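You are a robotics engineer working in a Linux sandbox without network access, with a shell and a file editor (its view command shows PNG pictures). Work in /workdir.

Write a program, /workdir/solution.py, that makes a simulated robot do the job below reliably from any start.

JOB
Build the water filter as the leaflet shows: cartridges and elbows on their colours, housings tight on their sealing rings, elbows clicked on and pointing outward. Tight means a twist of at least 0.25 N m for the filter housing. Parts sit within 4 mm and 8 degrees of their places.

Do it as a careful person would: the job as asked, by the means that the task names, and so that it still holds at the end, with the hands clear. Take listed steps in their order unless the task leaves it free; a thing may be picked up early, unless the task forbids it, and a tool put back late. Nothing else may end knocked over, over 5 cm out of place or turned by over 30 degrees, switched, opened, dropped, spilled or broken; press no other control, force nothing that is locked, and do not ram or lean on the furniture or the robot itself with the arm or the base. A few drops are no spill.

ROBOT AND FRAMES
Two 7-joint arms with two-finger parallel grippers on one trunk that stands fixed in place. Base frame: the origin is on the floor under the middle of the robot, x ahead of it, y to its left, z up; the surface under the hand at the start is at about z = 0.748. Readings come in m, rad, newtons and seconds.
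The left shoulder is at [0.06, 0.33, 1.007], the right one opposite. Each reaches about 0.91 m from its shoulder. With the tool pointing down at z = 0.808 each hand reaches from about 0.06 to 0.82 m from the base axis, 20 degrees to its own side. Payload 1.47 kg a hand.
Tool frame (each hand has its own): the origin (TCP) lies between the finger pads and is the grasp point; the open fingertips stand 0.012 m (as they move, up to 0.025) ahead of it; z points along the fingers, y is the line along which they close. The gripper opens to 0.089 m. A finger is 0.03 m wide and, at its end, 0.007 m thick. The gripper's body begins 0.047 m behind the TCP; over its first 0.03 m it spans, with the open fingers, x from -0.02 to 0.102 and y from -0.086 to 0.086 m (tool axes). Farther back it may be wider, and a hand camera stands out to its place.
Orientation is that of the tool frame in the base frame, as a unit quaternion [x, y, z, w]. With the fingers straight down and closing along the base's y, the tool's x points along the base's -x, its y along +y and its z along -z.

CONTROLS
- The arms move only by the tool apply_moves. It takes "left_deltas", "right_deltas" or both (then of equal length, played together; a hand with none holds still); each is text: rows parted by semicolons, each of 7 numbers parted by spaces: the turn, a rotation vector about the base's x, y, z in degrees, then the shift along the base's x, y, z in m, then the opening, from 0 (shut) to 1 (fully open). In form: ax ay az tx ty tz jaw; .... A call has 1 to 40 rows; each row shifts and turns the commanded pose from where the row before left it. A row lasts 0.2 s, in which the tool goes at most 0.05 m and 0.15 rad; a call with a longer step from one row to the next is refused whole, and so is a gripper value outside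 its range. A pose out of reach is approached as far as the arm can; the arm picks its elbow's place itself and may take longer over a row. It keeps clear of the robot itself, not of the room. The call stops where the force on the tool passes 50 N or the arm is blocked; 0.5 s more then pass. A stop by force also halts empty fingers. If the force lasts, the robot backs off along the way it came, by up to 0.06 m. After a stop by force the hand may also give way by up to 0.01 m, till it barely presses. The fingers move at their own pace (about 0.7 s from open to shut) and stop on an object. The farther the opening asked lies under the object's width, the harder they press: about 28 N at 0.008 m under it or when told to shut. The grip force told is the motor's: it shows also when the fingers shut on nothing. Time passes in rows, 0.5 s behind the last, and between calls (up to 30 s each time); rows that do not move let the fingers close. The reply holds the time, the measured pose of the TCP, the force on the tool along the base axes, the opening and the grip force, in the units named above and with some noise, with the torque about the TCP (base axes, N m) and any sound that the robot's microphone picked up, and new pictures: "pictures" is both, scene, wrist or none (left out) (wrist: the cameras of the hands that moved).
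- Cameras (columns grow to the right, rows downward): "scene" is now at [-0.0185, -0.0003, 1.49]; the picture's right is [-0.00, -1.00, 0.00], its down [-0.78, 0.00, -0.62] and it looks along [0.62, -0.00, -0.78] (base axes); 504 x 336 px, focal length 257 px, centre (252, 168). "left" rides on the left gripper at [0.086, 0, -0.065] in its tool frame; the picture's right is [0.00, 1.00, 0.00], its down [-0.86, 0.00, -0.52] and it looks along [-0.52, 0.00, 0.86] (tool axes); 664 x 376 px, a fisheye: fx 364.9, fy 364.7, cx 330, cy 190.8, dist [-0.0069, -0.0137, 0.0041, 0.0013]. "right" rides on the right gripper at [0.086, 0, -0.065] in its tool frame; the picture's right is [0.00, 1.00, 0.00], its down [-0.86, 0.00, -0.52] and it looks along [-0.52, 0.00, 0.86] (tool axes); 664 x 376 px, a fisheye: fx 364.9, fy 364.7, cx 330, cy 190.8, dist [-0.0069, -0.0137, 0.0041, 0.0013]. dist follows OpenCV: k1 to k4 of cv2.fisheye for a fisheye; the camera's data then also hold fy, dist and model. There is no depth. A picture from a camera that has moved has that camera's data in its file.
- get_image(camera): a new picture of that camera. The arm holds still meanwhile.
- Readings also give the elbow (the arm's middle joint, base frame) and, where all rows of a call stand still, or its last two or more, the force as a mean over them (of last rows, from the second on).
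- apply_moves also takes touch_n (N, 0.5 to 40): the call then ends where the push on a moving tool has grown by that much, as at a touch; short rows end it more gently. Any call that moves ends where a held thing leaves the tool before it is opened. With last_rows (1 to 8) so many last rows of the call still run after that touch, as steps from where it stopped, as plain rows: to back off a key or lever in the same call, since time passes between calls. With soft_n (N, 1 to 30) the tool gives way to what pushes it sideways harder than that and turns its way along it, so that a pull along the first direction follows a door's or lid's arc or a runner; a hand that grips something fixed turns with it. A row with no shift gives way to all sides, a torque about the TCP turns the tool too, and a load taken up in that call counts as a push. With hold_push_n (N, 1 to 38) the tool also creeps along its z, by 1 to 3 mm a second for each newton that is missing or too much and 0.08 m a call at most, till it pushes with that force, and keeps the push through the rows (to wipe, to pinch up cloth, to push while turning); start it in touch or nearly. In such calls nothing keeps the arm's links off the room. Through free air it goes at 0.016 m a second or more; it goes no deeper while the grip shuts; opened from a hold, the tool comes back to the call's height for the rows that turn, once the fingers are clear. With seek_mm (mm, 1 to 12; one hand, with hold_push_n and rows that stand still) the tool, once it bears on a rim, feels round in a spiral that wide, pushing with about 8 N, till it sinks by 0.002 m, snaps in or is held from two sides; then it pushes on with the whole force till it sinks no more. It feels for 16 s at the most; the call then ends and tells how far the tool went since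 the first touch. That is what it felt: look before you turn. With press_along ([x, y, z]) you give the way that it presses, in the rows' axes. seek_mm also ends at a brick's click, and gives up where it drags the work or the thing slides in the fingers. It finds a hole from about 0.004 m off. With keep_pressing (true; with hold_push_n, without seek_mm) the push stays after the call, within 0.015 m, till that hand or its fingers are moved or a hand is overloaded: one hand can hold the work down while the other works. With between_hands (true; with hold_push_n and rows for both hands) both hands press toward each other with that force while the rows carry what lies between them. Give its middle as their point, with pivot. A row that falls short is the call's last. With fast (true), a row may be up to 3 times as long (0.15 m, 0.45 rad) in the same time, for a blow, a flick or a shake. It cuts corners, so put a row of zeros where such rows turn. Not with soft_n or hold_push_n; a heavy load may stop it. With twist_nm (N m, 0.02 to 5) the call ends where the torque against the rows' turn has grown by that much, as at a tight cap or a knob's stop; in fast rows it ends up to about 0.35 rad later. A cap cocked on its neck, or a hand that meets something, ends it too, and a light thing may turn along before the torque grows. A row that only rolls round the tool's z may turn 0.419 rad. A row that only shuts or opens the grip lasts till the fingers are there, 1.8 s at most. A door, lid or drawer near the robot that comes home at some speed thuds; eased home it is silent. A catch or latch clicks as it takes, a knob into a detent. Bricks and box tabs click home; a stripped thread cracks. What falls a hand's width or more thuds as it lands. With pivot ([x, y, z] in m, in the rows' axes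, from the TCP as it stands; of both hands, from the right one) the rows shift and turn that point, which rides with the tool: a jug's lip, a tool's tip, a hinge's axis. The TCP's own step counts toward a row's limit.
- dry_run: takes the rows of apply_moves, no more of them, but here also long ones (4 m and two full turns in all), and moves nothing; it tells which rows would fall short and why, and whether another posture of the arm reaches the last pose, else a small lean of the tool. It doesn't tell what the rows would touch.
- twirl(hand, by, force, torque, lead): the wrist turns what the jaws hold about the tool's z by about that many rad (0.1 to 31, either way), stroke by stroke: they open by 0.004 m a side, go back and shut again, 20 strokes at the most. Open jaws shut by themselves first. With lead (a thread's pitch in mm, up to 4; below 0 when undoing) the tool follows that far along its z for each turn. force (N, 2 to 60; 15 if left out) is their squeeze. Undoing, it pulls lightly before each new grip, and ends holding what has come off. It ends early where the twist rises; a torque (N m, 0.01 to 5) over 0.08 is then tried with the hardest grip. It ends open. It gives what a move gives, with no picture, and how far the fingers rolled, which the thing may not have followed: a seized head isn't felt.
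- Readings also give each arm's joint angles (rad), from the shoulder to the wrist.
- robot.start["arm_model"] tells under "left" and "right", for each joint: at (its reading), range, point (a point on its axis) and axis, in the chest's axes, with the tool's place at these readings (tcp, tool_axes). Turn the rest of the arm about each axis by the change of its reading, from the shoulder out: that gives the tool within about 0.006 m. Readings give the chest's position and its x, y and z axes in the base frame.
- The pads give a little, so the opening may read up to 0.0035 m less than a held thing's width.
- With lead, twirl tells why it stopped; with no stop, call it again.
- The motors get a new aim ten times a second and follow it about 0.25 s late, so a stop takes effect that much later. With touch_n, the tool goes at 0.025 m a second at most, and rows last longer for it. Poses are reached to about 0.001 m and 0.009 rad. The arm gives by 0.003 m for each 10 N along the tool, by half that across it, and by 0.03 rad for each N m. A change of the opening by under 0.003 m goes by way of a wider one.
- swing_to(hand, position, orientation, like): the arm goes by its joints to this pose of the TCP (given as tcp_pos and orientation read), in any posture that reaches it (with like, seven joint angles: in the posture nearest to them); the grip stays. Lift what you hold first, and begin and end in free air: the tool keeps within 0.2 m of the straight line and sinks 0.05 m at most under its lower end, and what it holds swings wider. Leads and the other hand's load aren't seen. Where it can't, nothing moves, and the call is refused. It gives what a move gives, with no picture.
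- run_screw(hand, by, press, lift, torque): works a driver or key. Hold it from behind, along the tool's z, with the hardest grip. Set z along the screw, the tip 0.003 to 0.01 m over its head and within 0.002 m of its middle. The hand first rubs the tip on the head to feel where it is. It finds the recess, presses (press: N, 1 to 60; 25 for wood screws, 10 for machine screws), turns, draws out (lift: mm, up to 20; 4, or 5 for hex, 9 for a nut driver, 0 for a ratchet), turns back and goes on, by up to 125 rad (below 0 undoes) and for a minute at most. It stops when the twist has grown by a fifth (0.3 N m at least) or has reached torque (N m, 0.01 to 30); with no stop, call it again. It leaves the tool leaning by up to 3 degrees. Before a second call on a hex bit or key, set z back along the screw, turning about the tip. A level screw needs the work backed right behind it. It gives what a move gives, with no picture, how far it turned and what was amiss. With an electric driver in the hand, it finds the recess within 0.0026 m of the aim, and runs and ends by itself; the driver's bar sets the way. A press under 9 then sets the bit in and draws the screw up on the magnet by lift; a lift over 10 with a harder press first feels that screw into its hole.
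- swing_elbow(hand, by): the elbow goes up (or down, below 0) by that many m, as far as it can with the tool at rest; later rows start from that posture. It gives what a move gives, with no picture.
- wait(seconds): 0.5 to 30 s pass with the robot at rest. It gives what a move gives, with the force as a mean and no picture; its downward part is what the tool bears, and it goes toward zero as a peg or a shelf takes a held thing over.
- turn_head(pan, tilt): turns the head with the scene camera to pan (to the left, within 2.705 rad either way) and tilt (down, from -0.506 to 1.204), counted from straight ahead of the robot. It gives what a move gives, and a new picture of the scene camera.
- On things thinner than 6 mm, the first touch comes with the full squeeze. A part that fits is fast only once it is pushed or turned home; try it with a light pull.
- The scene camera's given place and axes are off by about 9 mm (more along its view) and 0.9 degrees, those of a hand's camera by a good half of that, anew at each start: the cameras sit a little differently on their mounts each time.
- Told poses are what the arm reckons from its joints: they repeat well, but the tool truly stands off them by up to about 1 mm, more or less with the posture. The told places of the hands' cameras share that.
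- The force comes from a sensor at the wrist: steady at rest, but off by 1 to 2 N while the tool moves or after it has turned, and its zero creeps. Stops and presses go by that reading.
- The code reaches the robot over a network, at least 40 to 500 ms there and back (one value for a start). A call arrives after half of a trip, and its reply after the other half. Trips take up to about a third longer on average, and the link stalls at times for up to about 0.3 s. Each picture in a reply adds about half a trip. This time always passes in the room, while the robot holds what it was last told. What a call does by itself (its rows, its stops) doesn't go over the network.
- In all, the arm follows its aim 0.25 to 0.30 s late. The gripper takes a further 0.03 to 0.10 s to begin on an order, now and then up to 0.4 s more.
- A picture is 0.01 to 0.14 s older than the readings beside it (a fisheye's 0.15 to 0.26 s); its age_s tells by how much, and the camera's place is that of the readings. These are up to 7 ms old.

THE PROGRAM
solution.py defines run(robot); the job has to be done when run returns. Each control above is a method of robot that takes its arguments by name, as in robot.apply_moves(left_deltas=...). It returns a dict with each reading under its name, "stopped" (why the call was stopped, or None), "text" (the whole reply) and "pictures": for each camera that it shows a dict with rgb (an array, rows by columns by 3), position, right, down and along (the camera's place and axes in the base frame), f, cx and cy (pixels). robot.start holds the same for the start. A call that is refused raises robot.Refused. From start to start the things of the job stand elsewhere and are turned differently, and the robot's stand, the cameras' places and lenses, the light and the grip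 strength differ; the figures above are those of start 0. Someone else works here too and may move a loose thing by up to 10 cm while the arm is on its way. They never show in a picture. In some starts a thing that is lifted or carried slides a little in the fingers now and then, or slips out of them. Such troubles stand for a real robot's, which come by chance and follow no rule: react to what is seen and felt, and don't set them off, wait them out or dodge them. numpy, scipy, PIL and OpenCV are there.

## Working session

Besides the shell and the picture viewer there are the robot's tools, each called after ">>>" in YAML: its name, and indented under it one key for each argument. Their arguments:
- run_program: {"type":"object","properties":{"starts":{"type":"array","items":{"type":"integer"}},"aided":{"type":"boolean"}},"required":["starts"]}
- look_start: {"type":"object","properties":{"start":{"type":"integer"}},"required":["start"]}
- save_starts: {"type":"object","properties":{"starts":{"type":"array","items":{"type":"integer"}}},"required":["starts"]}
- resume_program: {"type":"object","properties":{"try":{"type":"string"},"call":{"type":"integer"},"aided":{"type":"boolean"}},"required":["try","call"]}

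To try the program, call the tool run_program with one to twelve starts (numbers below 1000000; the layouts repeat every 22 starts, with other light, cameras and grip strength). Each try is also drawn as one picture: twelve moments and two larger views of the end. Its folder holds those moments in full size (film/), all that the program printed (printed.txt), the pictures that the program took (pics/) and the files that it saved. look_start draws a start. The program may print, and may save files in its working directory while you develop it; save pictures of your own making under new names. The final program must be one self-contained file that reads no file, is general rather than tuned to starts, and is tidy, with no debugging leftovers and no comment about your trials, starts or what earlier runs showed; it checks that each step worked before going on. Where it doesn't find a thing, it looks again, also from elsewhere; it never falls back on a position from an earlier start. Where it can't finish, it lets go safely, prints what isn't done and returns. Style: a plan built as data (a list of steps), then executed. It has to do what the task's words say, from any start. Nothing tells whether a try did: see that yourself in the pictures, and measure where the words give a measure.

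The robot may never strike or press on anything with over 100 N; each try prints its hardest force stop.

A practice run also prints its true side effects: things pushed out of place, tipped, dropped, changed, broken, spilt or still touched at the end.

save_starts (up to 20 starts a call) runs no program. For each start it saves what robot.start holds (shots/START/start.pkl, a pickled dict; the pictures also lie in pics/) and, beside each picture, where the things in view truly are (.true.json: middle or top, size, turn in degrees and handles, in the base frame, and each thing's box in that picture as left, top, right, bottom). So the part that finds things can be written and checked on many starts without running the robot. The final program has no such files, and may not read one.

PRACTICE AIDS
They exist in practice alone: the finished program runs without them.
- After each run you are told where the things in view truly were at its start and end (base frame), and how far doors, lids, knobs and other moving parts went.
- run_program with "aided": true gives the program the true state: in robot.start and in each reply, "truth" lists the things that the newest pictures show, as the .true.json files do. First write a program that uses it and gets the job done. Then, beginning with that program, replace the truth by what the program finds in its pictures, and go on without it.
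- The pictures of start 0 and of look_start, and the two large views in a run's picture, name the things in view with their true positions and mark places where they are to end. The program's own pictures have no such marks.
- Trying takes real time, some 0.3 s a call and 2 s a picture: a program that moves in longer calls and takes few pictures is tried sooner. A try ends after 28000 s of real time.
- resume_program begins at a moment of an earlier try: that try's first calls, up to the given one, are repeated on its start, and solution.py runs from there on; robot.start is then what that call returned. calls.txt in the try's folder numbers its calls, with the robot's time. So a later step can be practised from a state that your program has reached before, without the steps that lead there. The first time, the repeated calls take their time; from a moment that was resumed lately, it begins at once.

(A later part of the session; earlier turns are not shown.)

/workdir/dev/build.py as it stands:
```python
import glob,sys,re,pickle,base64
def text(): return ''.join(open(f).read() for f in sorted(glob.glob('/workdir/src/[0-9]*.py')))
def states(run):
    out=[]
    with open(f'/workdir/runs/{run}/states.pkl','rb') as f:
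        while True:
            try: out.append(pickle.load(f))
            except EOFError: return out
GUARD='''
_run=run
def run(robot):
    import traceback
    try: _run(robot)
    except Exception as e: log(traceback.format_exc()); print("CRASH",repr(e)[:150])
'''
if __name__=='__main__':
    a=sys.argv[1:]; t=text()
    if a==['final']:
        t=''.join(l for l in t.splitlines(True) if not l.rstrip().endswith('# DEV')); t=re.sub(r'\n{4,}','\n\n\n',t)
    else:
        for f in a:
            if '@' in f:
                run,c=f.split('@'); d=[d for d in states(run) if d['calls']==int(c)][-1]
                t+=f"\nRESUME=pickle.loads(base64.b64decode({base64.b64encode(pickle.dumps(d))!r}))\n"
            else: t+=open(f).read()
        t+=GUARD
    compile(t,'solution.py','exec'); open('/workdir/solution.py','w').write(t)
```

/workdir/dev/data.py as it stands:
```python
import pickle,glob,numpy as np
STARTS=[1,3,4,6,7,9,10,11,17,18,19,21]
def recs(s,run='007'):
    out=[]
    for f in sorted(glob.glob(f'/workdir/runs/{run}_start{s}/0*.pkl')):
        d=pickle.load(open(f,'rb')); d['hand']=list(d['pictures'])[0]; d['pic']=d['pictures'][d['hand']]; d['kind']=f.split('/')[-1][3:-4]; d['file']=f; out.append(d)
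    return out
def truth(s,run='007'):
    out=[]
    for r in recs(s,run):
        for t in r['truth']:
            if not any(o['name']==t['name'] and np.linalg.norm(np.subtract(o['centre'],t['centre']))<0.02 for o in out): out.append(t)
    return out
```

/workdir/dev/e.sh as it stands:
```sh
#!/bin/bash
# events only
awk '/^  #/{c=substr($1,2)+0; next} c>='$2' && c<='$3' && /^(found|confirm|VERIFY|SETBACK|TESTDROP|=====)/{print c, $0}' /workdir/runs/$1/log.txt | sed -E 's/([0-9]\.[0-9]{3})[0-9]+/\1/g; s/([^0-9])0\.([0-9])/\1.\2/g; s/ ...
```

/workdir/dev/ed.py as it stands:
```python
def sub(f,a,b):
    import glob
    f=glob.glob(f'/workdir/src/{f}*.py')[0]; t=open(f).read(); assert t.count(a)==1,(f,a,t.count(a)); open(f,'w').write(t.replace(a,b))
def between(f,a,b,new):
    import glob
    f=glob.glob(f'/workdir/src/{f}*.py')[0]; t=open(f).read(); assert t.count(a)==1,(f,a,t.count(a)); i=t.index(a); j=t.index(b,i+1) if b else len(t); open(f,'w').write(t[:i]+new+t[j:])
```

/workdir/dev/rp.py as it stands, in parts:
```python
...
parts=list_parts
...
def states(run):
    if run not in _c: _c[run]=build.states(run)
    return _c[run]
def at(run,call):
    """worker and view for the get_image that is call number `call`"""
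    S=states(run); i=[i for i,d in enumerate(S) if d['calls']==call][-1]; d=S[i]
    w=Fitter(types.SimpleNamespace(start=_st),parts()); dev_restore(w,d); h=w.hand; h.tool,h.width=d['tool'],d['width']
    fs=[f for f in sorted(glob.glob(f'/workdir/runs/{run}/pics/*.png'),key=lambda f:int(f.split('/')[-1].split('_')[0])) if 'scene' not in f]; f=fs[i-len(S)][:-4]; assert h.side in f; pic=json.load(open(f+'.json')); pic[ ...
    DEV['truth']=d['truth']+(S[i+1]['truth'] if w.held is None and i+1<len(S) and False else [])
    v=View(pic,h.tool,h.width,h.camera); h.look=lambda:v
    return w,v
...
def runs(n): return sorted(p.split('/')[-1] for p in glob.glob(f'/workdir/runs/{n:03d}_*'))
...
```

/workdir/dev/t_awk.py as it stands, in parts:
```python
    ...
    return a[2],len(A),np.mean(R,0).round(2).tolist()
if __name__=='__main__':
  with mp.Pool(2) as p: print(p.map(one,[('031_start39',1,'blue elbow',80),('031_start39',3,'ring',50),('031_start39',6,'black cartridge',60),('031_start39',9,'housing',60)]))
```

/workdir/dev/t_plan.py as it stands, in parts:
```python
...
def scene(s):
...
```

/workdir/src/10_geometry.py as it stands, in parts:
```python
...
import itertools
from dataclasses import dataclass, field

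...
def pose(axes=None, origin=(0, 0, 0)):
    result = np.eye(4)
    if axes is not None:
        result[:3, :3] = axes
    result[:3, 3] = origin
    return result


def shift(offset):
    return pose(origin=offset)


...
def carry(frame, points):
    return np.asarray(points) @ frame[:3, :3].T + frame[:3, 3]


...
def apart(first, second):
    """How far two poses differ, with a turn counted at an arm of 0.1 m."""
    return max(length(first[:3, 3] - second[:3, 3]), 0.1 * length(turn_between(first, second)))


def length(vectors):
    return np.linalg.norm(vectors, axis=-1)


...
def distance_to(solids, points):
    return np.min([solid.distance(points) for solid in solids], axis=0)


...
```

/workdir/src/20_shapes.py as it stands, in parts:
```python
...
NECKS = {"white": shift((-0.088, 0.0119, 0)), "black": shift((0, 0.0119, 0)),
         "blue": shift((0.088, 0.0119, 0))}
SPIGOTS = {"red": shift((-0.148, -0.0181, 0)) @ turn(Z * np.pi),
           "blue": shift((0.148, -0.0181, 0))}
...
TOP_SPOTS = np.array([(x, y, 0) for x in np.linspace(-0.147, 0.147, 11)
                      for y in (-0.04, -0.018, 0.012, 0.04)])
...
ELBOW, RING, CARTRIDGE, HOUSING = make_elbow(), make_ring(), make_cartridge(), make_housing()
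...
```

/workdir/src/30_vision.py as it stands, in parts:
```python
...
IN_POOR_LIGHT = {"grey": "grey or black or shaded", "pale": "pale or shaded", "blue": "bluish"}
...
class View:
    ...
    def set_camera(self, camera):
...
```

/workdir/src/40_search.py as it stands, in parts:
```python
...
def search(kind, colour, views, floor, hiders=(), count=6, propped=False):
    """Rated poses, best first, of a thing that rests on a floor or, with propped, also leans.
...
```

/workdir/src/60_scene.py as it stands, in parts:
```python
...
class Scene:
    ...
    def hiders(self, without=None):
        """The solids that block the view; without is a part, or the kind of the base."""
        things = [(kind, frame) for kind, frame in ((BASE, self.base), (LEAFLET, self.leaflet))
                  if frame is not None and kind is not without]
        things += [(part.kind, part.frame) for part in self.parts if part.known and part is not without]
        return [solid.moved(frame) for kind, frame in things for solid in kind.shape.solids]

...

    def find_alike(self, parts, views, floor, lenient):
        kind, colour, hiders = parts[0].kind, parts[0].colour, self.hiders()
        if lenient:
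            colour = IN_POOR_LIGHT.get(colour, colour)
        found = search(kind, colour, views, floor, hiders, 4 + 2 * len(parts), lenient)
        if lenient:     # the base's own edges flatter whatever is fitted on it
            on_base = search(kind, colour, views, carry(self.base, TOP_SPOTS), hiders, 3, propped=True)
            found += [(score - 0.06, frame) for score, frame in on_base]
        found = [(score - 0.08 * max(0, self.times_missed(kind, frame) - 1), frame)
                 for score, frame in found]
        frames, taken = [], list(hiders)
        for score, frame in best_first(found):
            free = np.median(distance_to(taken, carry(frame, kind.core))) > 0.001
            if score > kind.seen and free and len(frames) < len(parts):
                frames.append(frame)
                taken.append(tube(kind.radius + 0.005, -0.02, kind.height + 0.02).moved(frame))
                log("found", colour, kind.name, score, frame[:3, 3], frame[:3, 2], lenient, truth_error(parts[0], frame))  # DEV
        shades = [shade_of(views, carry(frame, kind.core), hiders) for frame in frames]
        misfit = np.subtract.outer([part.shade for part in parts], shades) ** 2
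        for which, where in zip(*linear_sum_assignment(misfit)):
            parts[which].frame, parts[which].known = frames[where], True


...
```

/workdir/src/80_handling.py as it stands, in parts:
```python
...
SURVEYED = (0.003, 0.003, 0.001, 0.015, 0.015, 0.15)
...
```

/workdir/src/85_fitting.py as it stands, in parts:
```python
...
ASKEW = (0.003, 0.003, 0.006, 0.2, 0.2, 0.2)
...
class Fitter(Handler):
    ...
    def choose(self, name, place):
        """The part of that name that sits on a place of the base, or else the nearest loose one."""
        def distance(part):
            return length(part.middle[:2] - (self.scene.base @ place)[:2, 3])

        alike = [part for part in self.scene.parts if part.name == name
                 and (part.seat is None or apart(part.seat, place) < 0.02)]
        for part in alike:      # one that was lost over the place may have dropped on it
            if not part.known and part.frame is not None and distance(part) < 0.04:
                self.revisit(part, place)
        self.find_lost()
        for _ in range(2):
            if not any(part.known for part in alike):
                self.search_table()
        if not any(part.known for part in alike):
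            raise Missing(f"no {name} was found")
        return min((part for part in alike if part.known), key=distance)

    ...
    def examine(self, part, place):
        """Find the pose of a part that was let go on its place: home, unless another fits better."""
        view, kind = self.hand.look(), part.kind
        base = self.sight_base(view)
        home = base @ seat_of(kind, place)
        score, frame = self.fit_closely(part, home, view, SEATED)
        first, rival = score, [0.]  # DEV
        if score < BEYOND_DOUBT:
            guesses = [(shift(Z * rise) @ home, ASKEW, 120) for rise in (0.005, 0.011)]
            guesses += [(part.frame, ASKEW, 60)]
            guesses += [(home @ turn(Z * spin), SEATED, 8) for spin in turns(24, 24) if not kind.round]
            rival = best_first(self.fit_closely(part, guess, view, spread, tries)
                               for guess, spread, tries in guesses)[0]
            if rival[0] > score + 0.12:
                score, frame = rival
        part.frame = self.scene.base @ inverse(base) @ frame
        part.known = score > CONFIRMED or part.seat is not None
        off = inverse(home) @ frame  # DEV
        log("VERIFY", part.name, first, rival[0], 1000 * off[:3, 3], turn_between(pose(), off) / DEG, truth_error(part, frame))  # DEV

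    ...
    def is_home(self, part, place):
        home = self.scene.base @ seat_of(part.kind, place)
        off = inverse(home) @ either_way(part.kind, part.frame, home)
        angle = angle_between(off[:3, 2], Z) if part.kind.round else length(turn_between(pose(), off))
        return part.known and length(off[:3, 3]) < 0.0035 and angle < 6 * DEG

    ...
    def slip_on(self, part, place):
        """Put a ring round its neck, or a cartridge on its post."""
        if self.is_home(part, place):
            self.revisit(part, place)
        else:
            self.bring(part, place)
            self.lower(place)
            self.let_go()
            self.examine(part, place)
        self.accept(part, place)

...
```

View /workdir/dev/a.png

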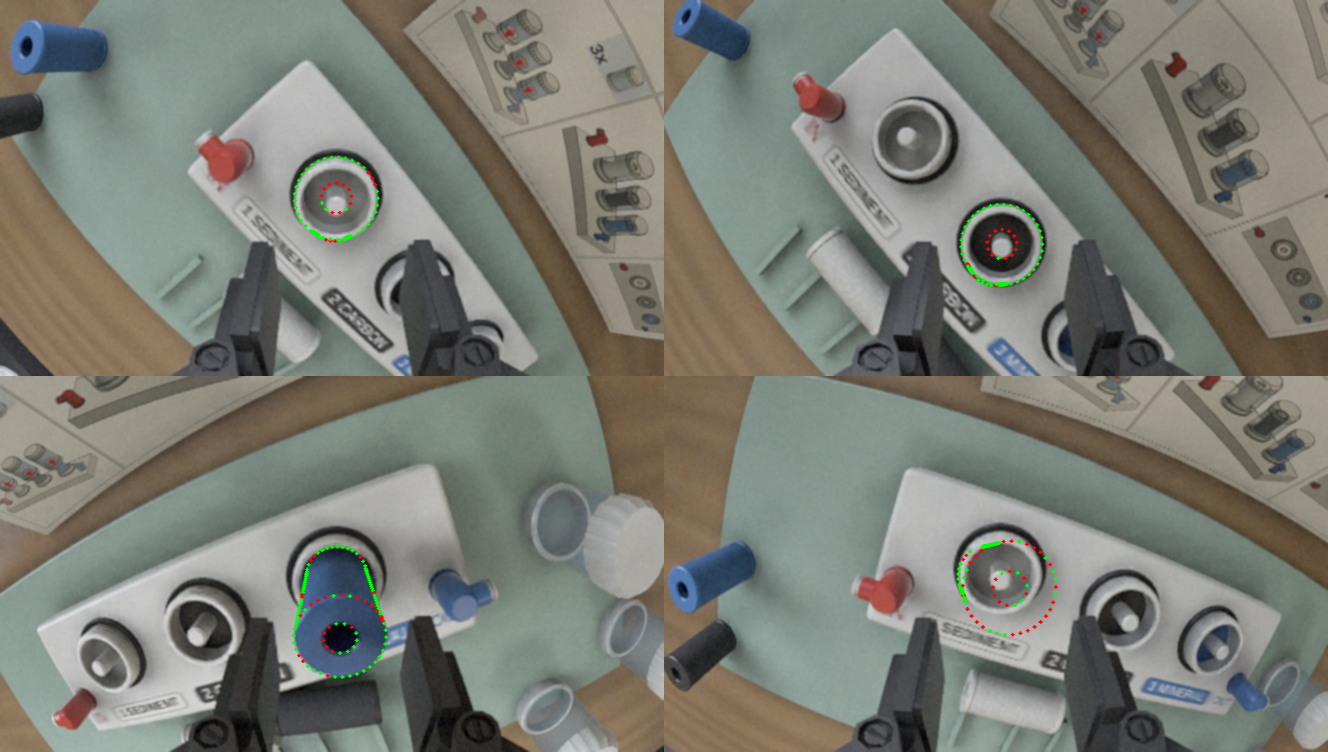

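```bash
cd /workdir; dev/e.sh 033_start37 28 175 125; echo; dev/e.sh 033_start43 28 170 125
```

```text
30 TESTDROP [-.026 .021 .005 ]
34 SB elbow is no longer between the fingers
38 VERIFY red elbow .239 .373 [6.9 .6 7.1] E [13.6 -41.1 53.5] at [.642,.213,.769] tilt 90/18.9
42 found red elbow .626 [.639 .196 .770] [.383 .923 -.002] False E [.3 .1 1.1] at [.642,.213,.769] tilt 90/90.1
44 confirm red elbow .792 E [.6 -.4 1.8] at [.642,.213,.769] tilt 90/90.4
57 confirm red elbow .728 E [-.2 -.1 .4] at [.36,-.054,.757] tilt 90/90.1
69 confirm red elbow .732 E [-0. .2 1.4] at [.345,-.039,.764] tilt 0/.5
86 VERIFY red elbow .707 0 [-.453 -.213 .600] E [-.1 -.5 .7] at [.654,.17,.815] tilt 0/.1
86 ===== click on the blue elbow at the blue spigot
89 confirm blue elbow .755 E [.8 .8 1.4] at [.575,.321,.776] tilt 0/.6
92 TESTDROP [-.022 .002 .005 ]
96 SB elbow is no longer between the fingers
100 VERIFY blue elbow .240 .541 [-1.8 -23.3 70. ] E [1.6 -4.6 71.2] at [.627,-.127,.812] tilt 0/13.3
103 confirm blue elbow .213 E [.7 -3.7 72.6] at [.627,-.127,.812] tilt 0/12.6
103 SB elbow was not seen where it was expected
105 VERIFY blue elbow .235 .608 [-1.5 -23.9 70.3] E [.8 -4.7 72. ] at [.627,-.127,.812] tilt 0/12.4
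107 confirm blue elbow .212 E [4.3 -2.7 73.5] at [.627,-.127,.812] tilt 0/11.6
107 SB elbow was not seen where it was expected
109 VERIFY blue elbow .228 .555 [-1.6 -23.9 69.6] E [.7 -4.6 71.4] at [.627,-.127,.812] tilt 0/12.6
111 confirm blue elbow .221 E [.2 -3.5 72.3] at [.627,-.127,.812] tilt 0/12.0
111 SB elbow was not seen where it was expected
113 VERIFY blue elbow .190 .594 [.2 -23.1 68.9] E [.9 -5.3 70.8] at [.627,-.127,.812] tilt 0/9.9
116 confirm blue elbow .379 E [8.6 -6.4 71.9] at [.627,-.127,.812] tilt 0/10.0
116 SB elbow was not seen where it was expected
119 VERIFY blue elbow .310 .557 [.2 1.7 -.7] E [21.3 -10.1 0. ] at [.627,-.127,.812] tilt 0/14.7
121 confirm blue elbow .306 E [20.7 -14.7 .1] at [.627,-.127,.812] tilt 0/15.0
121 SB elbow was not seen where it was expected
123 VERIFY blue elbow .293 .589 [0. 3. -6.2] E [22.2 -9.6 -5.2] at [.627,-.127,.812] tilt 0/13.8
126 confirm blue elbow .557 E [20.8 -10.2 -4.1] at [.627,-.127,.812] tilt 0/14.5
128 SB elbow did not let the fingers get round it
131 VERIFY blue elbow .266 .552 [-.2 .2 -9.3] E [21.8 -9. -8.5] at [.627,-.127,.812] tilt 0/12.3
133 confirm blue elbow .522 E [22.2 -10. -7.4] at [.627,-.127,.812] tilt 0/12.7
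135 SB elbow did not let the fingers get round it
135 ===== slip on the ring at the white neck
139 found bluish elbow .598 [.626 -.123 .795] [-.014 .002 .999] True E [-.6 -.6 .4] at [.627,-.126,.812] tilt 0/.8
143 confirm ring .873 E [-.2 .2 1.8] at [.526,.11,.77] tilt 0/.3
148 TESTDROP [-.012 -.024 .005 ]
152 SB is no longer between the fingers
155 VERIFY ring .074 .089 [-.170 -.452 -.177] E [13.7 25. -13.1] at [.669,.081,.811] tilt 26/.1
159 found dark line ring .792 [.669 .082 .807] [-.025 .166 .985] True E [0. 2.1 -1.1] at [.669,.081,.811] tilt 26/9.7
161 confirm ring .325 E [.5 2.4 1.5] at [.669,.081,.811] tilt 26/8.9
161 SB was not seen where it was expected
163 VERIFY ring .079 .835 [24. -12.8 14.4] E [.3 .3 1.3] at [.669,.081,.811] tilt 26/25.9
165 confirm ring .897 E [-.2 -.1 1.3] at [.669,.081,.811] tilt 26/25.6

29 confirm red elbow .825 E [.4 -.2 1.5] at [.42,.115,.764] tilt 0/.4
35 TESTDROP [-.032 -.008 .005 ]
39 SB elbow is no longer between the fingers
43 VERIFY red elbow .242 .337 [1.4 .8 -.7] E [31.9 5.1 1.4] at [.654,-.074,.812] tilt 0/.5
47 found red elbow .637 [.653 -.072 .830] [.045 .280 -.958] True E [.2 3. 1.4] at [.654,-.074,.812] tilt 0/163.5
47 SB elbow cannot be gripped where it is
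49 VERIFY red elbow .229 .441 [22.9 -27. 26.4] E [1.1 -6.3 -3.9] at [.654,-.074,.812] tilt 0/151.5
53 found red elbow .615 [.654 -.070 .795] [-.006 .022 .999] True E [.1 -.1 .4] at [.654,-.074,.812] tilt 0/1.4
55 confirm red elbow .779 E [.2 -0. 1. ] at [.654,-.074,.812] tilt 0/.6
72 VERIFY red elbow .785 0 [-.5 -.2 1.4] E [.5 -.3 -.1] at [.685,-.067,.816] tilt 1/.6
72 ===== click on the blue elbow at the blue spigot
75 confirm blue elbow .746 E [.1 -.6 1.5] at [.512,.218,.776] tilt 0/.4
85 confirm blue elbow .729 E [.4 0. 1.6] at [.37,.11,.764] tilt 0/.4
88 TESTDROP [-.018 .002 .005 ]
92 SB elbow is no longer between the fingers
95 VERIFY blue elbow .175 .643 [.8 12.2 71.8] E [26.8 -2.8 79.8] at [.667,.241,.805] tilt 90/23.2
97 confirm blue elbow .325 E [28.1 -2.6 80.7] at [.667,.241,.805] tilt 90/22.2
97 SB elbow was not seen where it was expected
99 VERIFY blue elbow .277 .647 [.6 11.9 71.1] E [26.3 -3. 78.8] at [.667,.241,.805] tilt 90/26.1
101 confirm blue elbow .331 E [31.3 -5.1 80.1] at [.667,.241,.805] tilt 90/25.1
101 SB elbow was not seen where it was expected
103 VERIFY blue elbow .223 .654 [.4 12.1 70.6] E [26.7 -3.1 78.3] at [.667,.241,.805] tilt 90/24.6
105 confirm blue elbow .335 E [27.9 1.3 78.6] at [.667,.241,.805] tilt 90/24.9
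105 SB elbow was not seen where it was expected
107 VERIFY blue elbow .247 .636 [-0. 12. 71.1] E [26.4 -3.7 79.1] at [.667,.241,.805] tilt 90/24.9
109 confirm blue elbow .277 E [30.2 -4.2 80.7] at [.667,.241,.805] tilt 90/24.0
109 SB elbow was not seen where it was expected
111 VERIFY blue elbow .267 .620 [.6 12.3 70.9] E [26. -3.3 78.8] at [.667,.241,.805] tilt 90/25.9
113 confirm blue elbow .414 E [25. 1.5 79.4] at [.667,.241,.805] tilt 90/26.2
117 SB elbow did not have its width between the fingers
119 VERIFY blue elbow .233 .513 [8. 12. 77.] E [26.3 .2 85.4] at [.667,.241,.805] tilt 90/26.5
123 found bluish elbow .590 [.682 .234 .807] [-.982 .188 -.017] True E [-0. -.4 1.5] at [.667,.241,.805] tilt 90/91.0
125 confirm blue elbow .766 E [-.2 -.3 1. ] at [.667,.241,.805] tilt 90/90.5
136 confirm blue elbow .763 E [-.1 -.1 1.3] at [.372,.109,.764] tilt 0/.7
153 VERIFY blue elbow .708 0 [-.873 -.229 .980] E [-.3 -1.5 -.8] at [.712,.235,.816] tilt 0/.5
153 ===== slip on the ring at the white neck
157 confirm ring .835 E [.5 .1 2. ] at [.542,-.023,.77] tilt 0/.3
162 TESTDROP [-0. 0. 0.]
166 SB is no longer between the fingers
169 VERIFY ring .071 .842 [.2 .3 11.4] E [-.2 -.2 1.8] at [.661,-.002,.807] tilt 19/17.9
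```

```bash
cd /workdir; dev/e.sh 033_start37 240 620 125 | grep -v -E "VERIFY (white|black) c .[0-5]|confirm (white|black) c .[0-6]|SB c (was|stood|did)"; echo; dev/e.sh 033_start40 400 600 125 | grep -E "housing|found"
```

```text
240 confirm white c .787 E [.2 .3 1.4] at [.424,.1,.788] tilt 0/.2
243 TESTDROP [-.024 -.000 .005 ]
247 SB c is no longer between the fingers
274 ===== slip on the black c at the black neck
278 found grey c .727 [.559 .124 .782] [-.285 .958 -.027] False E [-.8 1. -1. ] at [.549,.162,.782] tilt 84/91.6
280 confirm black c .880 E [.5 -.1 .9] at [.647,.291,.8] tilt 0/.2
283 TESTDROP [-0. -0. 0.]
287 SB c is no longer between the fingers
290 VERIFY black c .766 0 [.285 -.009 .469] E [-.1 .6 .9] at [.681,.017,.836] tilt 0/.1
292 VERIFY black c .749 0 [.116 -.015 .504] E [-.1 .7 .9] at [.681,.017,.836] tilt 0/.2
292 ===== slip on the blue c at the blue neck
294 confirm blue c .784 E [.2 -.3 .8] at [.479,.277,.8] tilt 0/.1
305 VERIFY blue c .793 0 [-.622 .039 .582 ] E [.2 .3 1.1] at [.68,-.07,.836] tilt 0/.3
305 ===== screw on the housing at the black neck
308 confirm housing .650 E [-.7 .2 1.3] at [.646,-.213,.809] tilt 0/.2
371 VERIFY housing .570 .570 [.000 .557 .868] E [0. -.3 .7] at [.681,.018,.85] tilt 0/.3
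371 ===== screw on the housing at the blue neck
374 confirm housing .688 E [-.3 .6 .3] at [.723,-.299,.809] tilt 0/.2
426 VERIFY housing .634 .637 [.657 -.126 .026] E [-.3 .2 -0. ] at [.679,-.071,.85] tilt 0/.2
426 ===== look over the red elbow at the red spigot
429 VERIFY red elbow .723 0 [-.821 -.064 .496] E [0. -.3 .1] at [.653,.169,.816] tilt 0/.1
429 ===== click on the blue elbow at the blue spigot
432 confirm blue elbow .589 E [-.6 -.4 1. ] at [.627,-.127,.812] tilt 0/1.0
443 confirm blue elbow .779 E [.2 .9 1.4] at [.352,-.1,.764] tilt 0/.3
459 VERIFY blue elbow .635 .643 [-.3 .3 1.4] E [-.5 -.8 .6] at [.649,-.134,.816] tilt 1/.4
459 ===== slip on the white c at the white neck
462 confirm white c .790 E [.3 1.5 .4] at [.549,.162,.782] tilt 84/92.9
473 VERIFY white c .690 0 [-.3 .3 1.3] E [-.2 1. 1.2] at [.683,.105,.836] tilt 180/.2
473 ===== screw on the housing at the white neck
477 confirm housing .781 E [.3 .5 .9] at [.534,-.369,.777] tilt 90/89.7
480 TESTDROP [-.022 .018 .005 ]
484 SB is no longer between the fingers
488 VERIFY housing .316 .365 [.5 -1.7 -.9] E [2.2 88.3 .8] at [.681,.017,.85] tilt 0/1.9
492 found pale or shaded housing .572 [.621 -.065 .813] [.999 -.016 -.011] True E [-7.7 4.4 -37.4] at [.679,-.071,.85] tilt 0
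496 confirm housing .576 E [-7.7 5.3 -37.4] at [.679,-.071,.85] tilt 0/95.3
500 SB did not have its width between the fingers
504 found pale or shaded housing .602 [.797 .100 .792] [-.878 -.031 -.477] True E [65.4 79.3 -81. ] at [.689,.02,.85] tilt 0/
509 confirm housing .095 E [63.6 78.4 -80.5] at [.689,.02,.85] tilt 0/118.7
509 SB was not seen where it was expected
525 found pale housing .673 [.388 .254 .778] [.987 -.076 .135] False E [-.1 .5 .9] at [.437,.25,.784] tilt 82/82.2
527 confirm housing .620 E [.1 .3 1.5] at [.437,.25,.784] tilt 82/81.6
537 confirm housing .734 E [.1 .7 1.1] at [.351,.1,.797] tilt 0/.3
599 VERIFY housing .558 .558 [.785 .802 .744] E [.4 -0. .2] at [.686,.108,.85] tilt 0/.3
599 ===== look over the blue elbow at the blue spigot
602 VERIFY blue elbow .758 0 [-.3 .2 1.4] E [-1.3 .7 -.9] at [.664,-.133,.816] tilt 0/.3
602 ===== withdraw

410 VERIFY housing .670 0 [-.186 -.418 -.360] E [0. -.7 .6] at [.727,.085,.85] tilt 0/.4
478 ===== screw on the housing at the black neck
480 confirm housing .697 E [.4 .1 .7] at [.523,-.05,.809] tilt 0/.1
543 VERIFY housing .711 0 [.080 .354 .961] E [.9 -.5 .7] at [.727,.173,.85] tilt 0/.3
543 ===== screw on the housing at the white neck
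545 confirm housing .710 E [.2 -.2 .4] at [.568,-.149,.809] tilt 0/.2
555 VERIFY housing .335 .441 [.233 .362 -.855] E [2.1 87. -.6] at [.727,.173,.85] tilt 0/.6
559 found pale or shaded housing .515 [.662 .262 .813] [.999 -.010 -.032] True E [-15.3 88.8 -37.7] at [.727,.173,.85] tilt 0
561 confirm housing .216 E [-15.8 86. -38.2] at [.727,.173,.85] tilt 0/93.0
563 VERIFY housing .350 .591 [-2.2 -72.7 16.5] E [-24.2 90.1 -50.5] at [.727,.173,.85] tilt 0/110.7
565 confirm housing .569 E [-21.3 87.1 -51.3] at [.727,.173,.85] tilt 0/120.2
567 confirm housing .606 E [-23.4 87. -52.5] at [.727,.173,.85] tilt 0/117.9
573 VERIFY housing .359 .694 [3.9 -59.1 13.4] E [-10.5 84.2 -53.6] at [.727,.173,.85] tilt 0/110.8
575 confirm housing .532 E [-18.8 87.9 -54.8] at [.727,.173,.85] tilt 0/114.7
577 confirm housing .622 E [-24.8 88.1 -54.7] at [.727,.173,.85] tilt 0/116.9
584 VERIFY housing .364 .671 [-.9 -76.7 6. ] E [-28.6 89.2 -60.4] at [.728,.173,.85] tilt 0/110.4
586 VERIFY housing .358 .660 [-1.9 -76.9 5.4] E [-28.7 89.9 -61.2] at [.728,.173,.85] tilt 0/110.4
```

```bash
cd /workdir/dev; export OMP_NUM_THREADS=1 OPENBLAS_NUM_THREADS=1; cat > e1.py <<'E'
from ed import *
between('60','''        if lenient:     # the base's''','''        found = [(score - 0.08''','''        found += self.search_base(kind, colour, views) if lenient else []
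''')
sub('60','''    def find_alike(self''','''    def search_base(self, kind, colour, views):
        """A small part can lie anywhere on the base; a large one stays only upright on a neck."""
        spots = TOP_SPOTS
        if kind in (CARTRIDGE, HOUSING):
            kind = replace(kind, rests=[(shift(Z * 0.008), [0])])
            spots = [neck[:3, 3] for neck in NECKS.values()]
        return search(kind, colour, views, carry(self.base, spots), self.hiders(), 4, propped=True)

    def find_alike(self''')
sub('10','dataclass, field','dataclass, field, replace')
sub('85','''        for part in alike:      # one that was lost over the place may have dropped on it
            if not part.known and part.frame is not None and distance(part) < 0.04:
''','''        for part in alike:      # a ring that was lost over its neck may have dropped round it
            if part.kind is RING and not part.known and part.frame is not None and distance(part) < 0.04:
''')
sub('85','''        if self.is_home(part, place):
            self.revisit''','''        if part.kind is RING and self.is_home(part, place):
            self.revisit''')
E
python e1.py; cat > t_top.py <<'E'
from rp import *
import multiprocessing as mp
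def one(a):
    run,lo,hi=a
    calls=[d['calls'] for d in states(run) if lo<=d['calls']<=hi]
    w=at(run,[d['calls'] for d in states(run) if d['calls']>=max(hi,29)][0])[0]; sc=w.scene
    views=[]
    for c in calls:
        ww,v=at(run,c); v.set_camera(w.hands[ww.hands.index(ww.hand)].camera); views.append(v)
    out=f'{run} {lo}-{hi} n{len(views)}: '
    for p in sc.parts:
        if p.kind is RING and p is not sc.parts[7] or p.seat is None and p not in [sc.parts[i] for i in (0,1,2,4,7,10)] or p.seat is not None and p.kind is ELBOW: continue
        if p.kind is CARTRIDGE and p.seat is not None and any(q.kind is HOUSING and q.seat is not None and apart(q.seat,p.seat)<.02 for q in sc.parts): continue
        k=p.known; p.known=False; t=time.time()
        r=sc.search_base(p.kind,IN_POOR_LIGHT.get(p.colour,p.colour),views)
        r=[x for x in r if np.median(distance_to(sc.hiders(),carry(x[1],p.kind.core)))>.001] or [(0,pose())]
        s,f=r[0]; p.known=k
        out+=f" {p.name[:3]}{p.kind.name[0]}{'*' if p.seat is not None else ''} {s:.2f}"
    return out
if __name__=='__main__':
  with mp.Pool(2) as p:
    for o in p.imap(one,[('031_start45',400,442),('031_start45',208,260),('033_start37',489,492),('033_start40',556,559)]+[(r,0,27) for r in runs(31)[:8]]): print(o,flush=True)
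E
time python t_top.py
```

```text
031_start45 400-442 n21:  bluc* 0.76 rinr* 0.94 houh* 0.55 houh* 0.56 houh 0.40
031_start45 208-260 n12:  whic* 0.74 bluc* 0.74 rinr* 0.93 houh* 0.31 houh 0.29
033_start37 489-492 n2:  whic* 0.77 rinr* 0.19 houh* 0.59 houh* 0.60
033_start40 556-559 n2:  whic* 0.79 rinr* 0.38 houh* 0.62 houh* 0.65
031_start36 0-27 n11:  rede 0.18 blue 0.38 whic 0.36 bluc 0.18 rinr 0.16 houh 0.24
031_start37 0-27 n11:  rede 0.26 blue 0.38 whic 0.26 bluc 0.05 rinr 0.21 houh 0.27
031_start38 0-27 n10:  rede 0.14 blue 0.47 whic 0.39 bluc 0.04 rinr 0.19 houh 0.27
031_start39 0-27 n11:  rede 0.30 blue 0.38 whic 0.34 bluc 0.07 rinr 0.29 houh 0.28
031_start40 0-27 n10:  rede 0.14 blue 0.38 whic 0.36 bluc 0.09 rinr 0.22 houh 0.26
031_start41 0-27 n11:  rede 0.18 blue 0.38 whic 0.35 bluc 0.07 rinr 0.17 houh 0.28
031_start42 0-27 n10:  rede 0.27 blue 0.44 whic 0.41 bluc 0.17 rinr 0.11 houh 0.29
031_start43 0-27 n10:  rede 0.13 blue 0.31 whic 0.38 bluc 0.05 rinr 0.19 houh 0.28
real	9m25.440s
user	17m48.063s
sys	0m1.439s
```

```bash
cd /workdir/dev; export OMP_NUM_THREADS=1 OPENBLAS_NUM_THREADS=1; cat > e1.py <<'E'
from ed import *
sub('85','''            guesses += [(part.frame, ASKEW, 60)]
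''','''            guesses += [(part.frame, ASKEW, 60), (home, SURVEYED, 32)]
''')
sub('85','''length(off[:3, 3]) < 0.0035 and''','''length(off[:3, 3]) < 0.004 and''')
E
python e1.py; cat > q.py <<'E'
from rp import *
w,v=at('031_start44',46); p=w.scene.parts[0]; w.examine(p,SPIGOTS['red']); print(w.is_home(p,SPIGOTS['red']))
w,v=at('031_start36',152); p=min(w.scene.parts[5:8],key=lambda p:length(p.middle-(.724,.046,.8))); w.examine(p,NECKS['black']); print(w.is_home(p,NECKS['black']))
E
python q.py | cut -c1-120; cd ..; python dev/build.py; (cd dev; python mock.py 3 | tail -1)
```

```text
sight base 0.7153 [-0.0707 -0.6649 -0.4932] [-0.0667  0.0182 -0.0544] TRUE err [-0.5  3.6 -0.5] [0.67, 0.04, 0.79] -90.0
VERIFY red elbow 0.4777 0.6399 [-2.6 -0.9 16.9] [-4.2  5.8  0.8] TRUE err [-0.9  2.3 14.7] at [0.652, 0.192, 0.816] tilt
False
sight base 0.897 [ 0.0189 -0.0655  0.0631] [ 0.0628 -0.0047 -0.0285] TRUE err [0.2 0.6 0.1] [0.711, 0.046, 0.79] -91.0
VERIFY ring 0.746 0 [0.1 0.3 1.2] [-0.0908 -0.0376  0.0029] TRUE err [-0.6  0.3  1.5] at [0.724, 0.046, 0.798] tilt 0/0.
True
The water filter is built.
```

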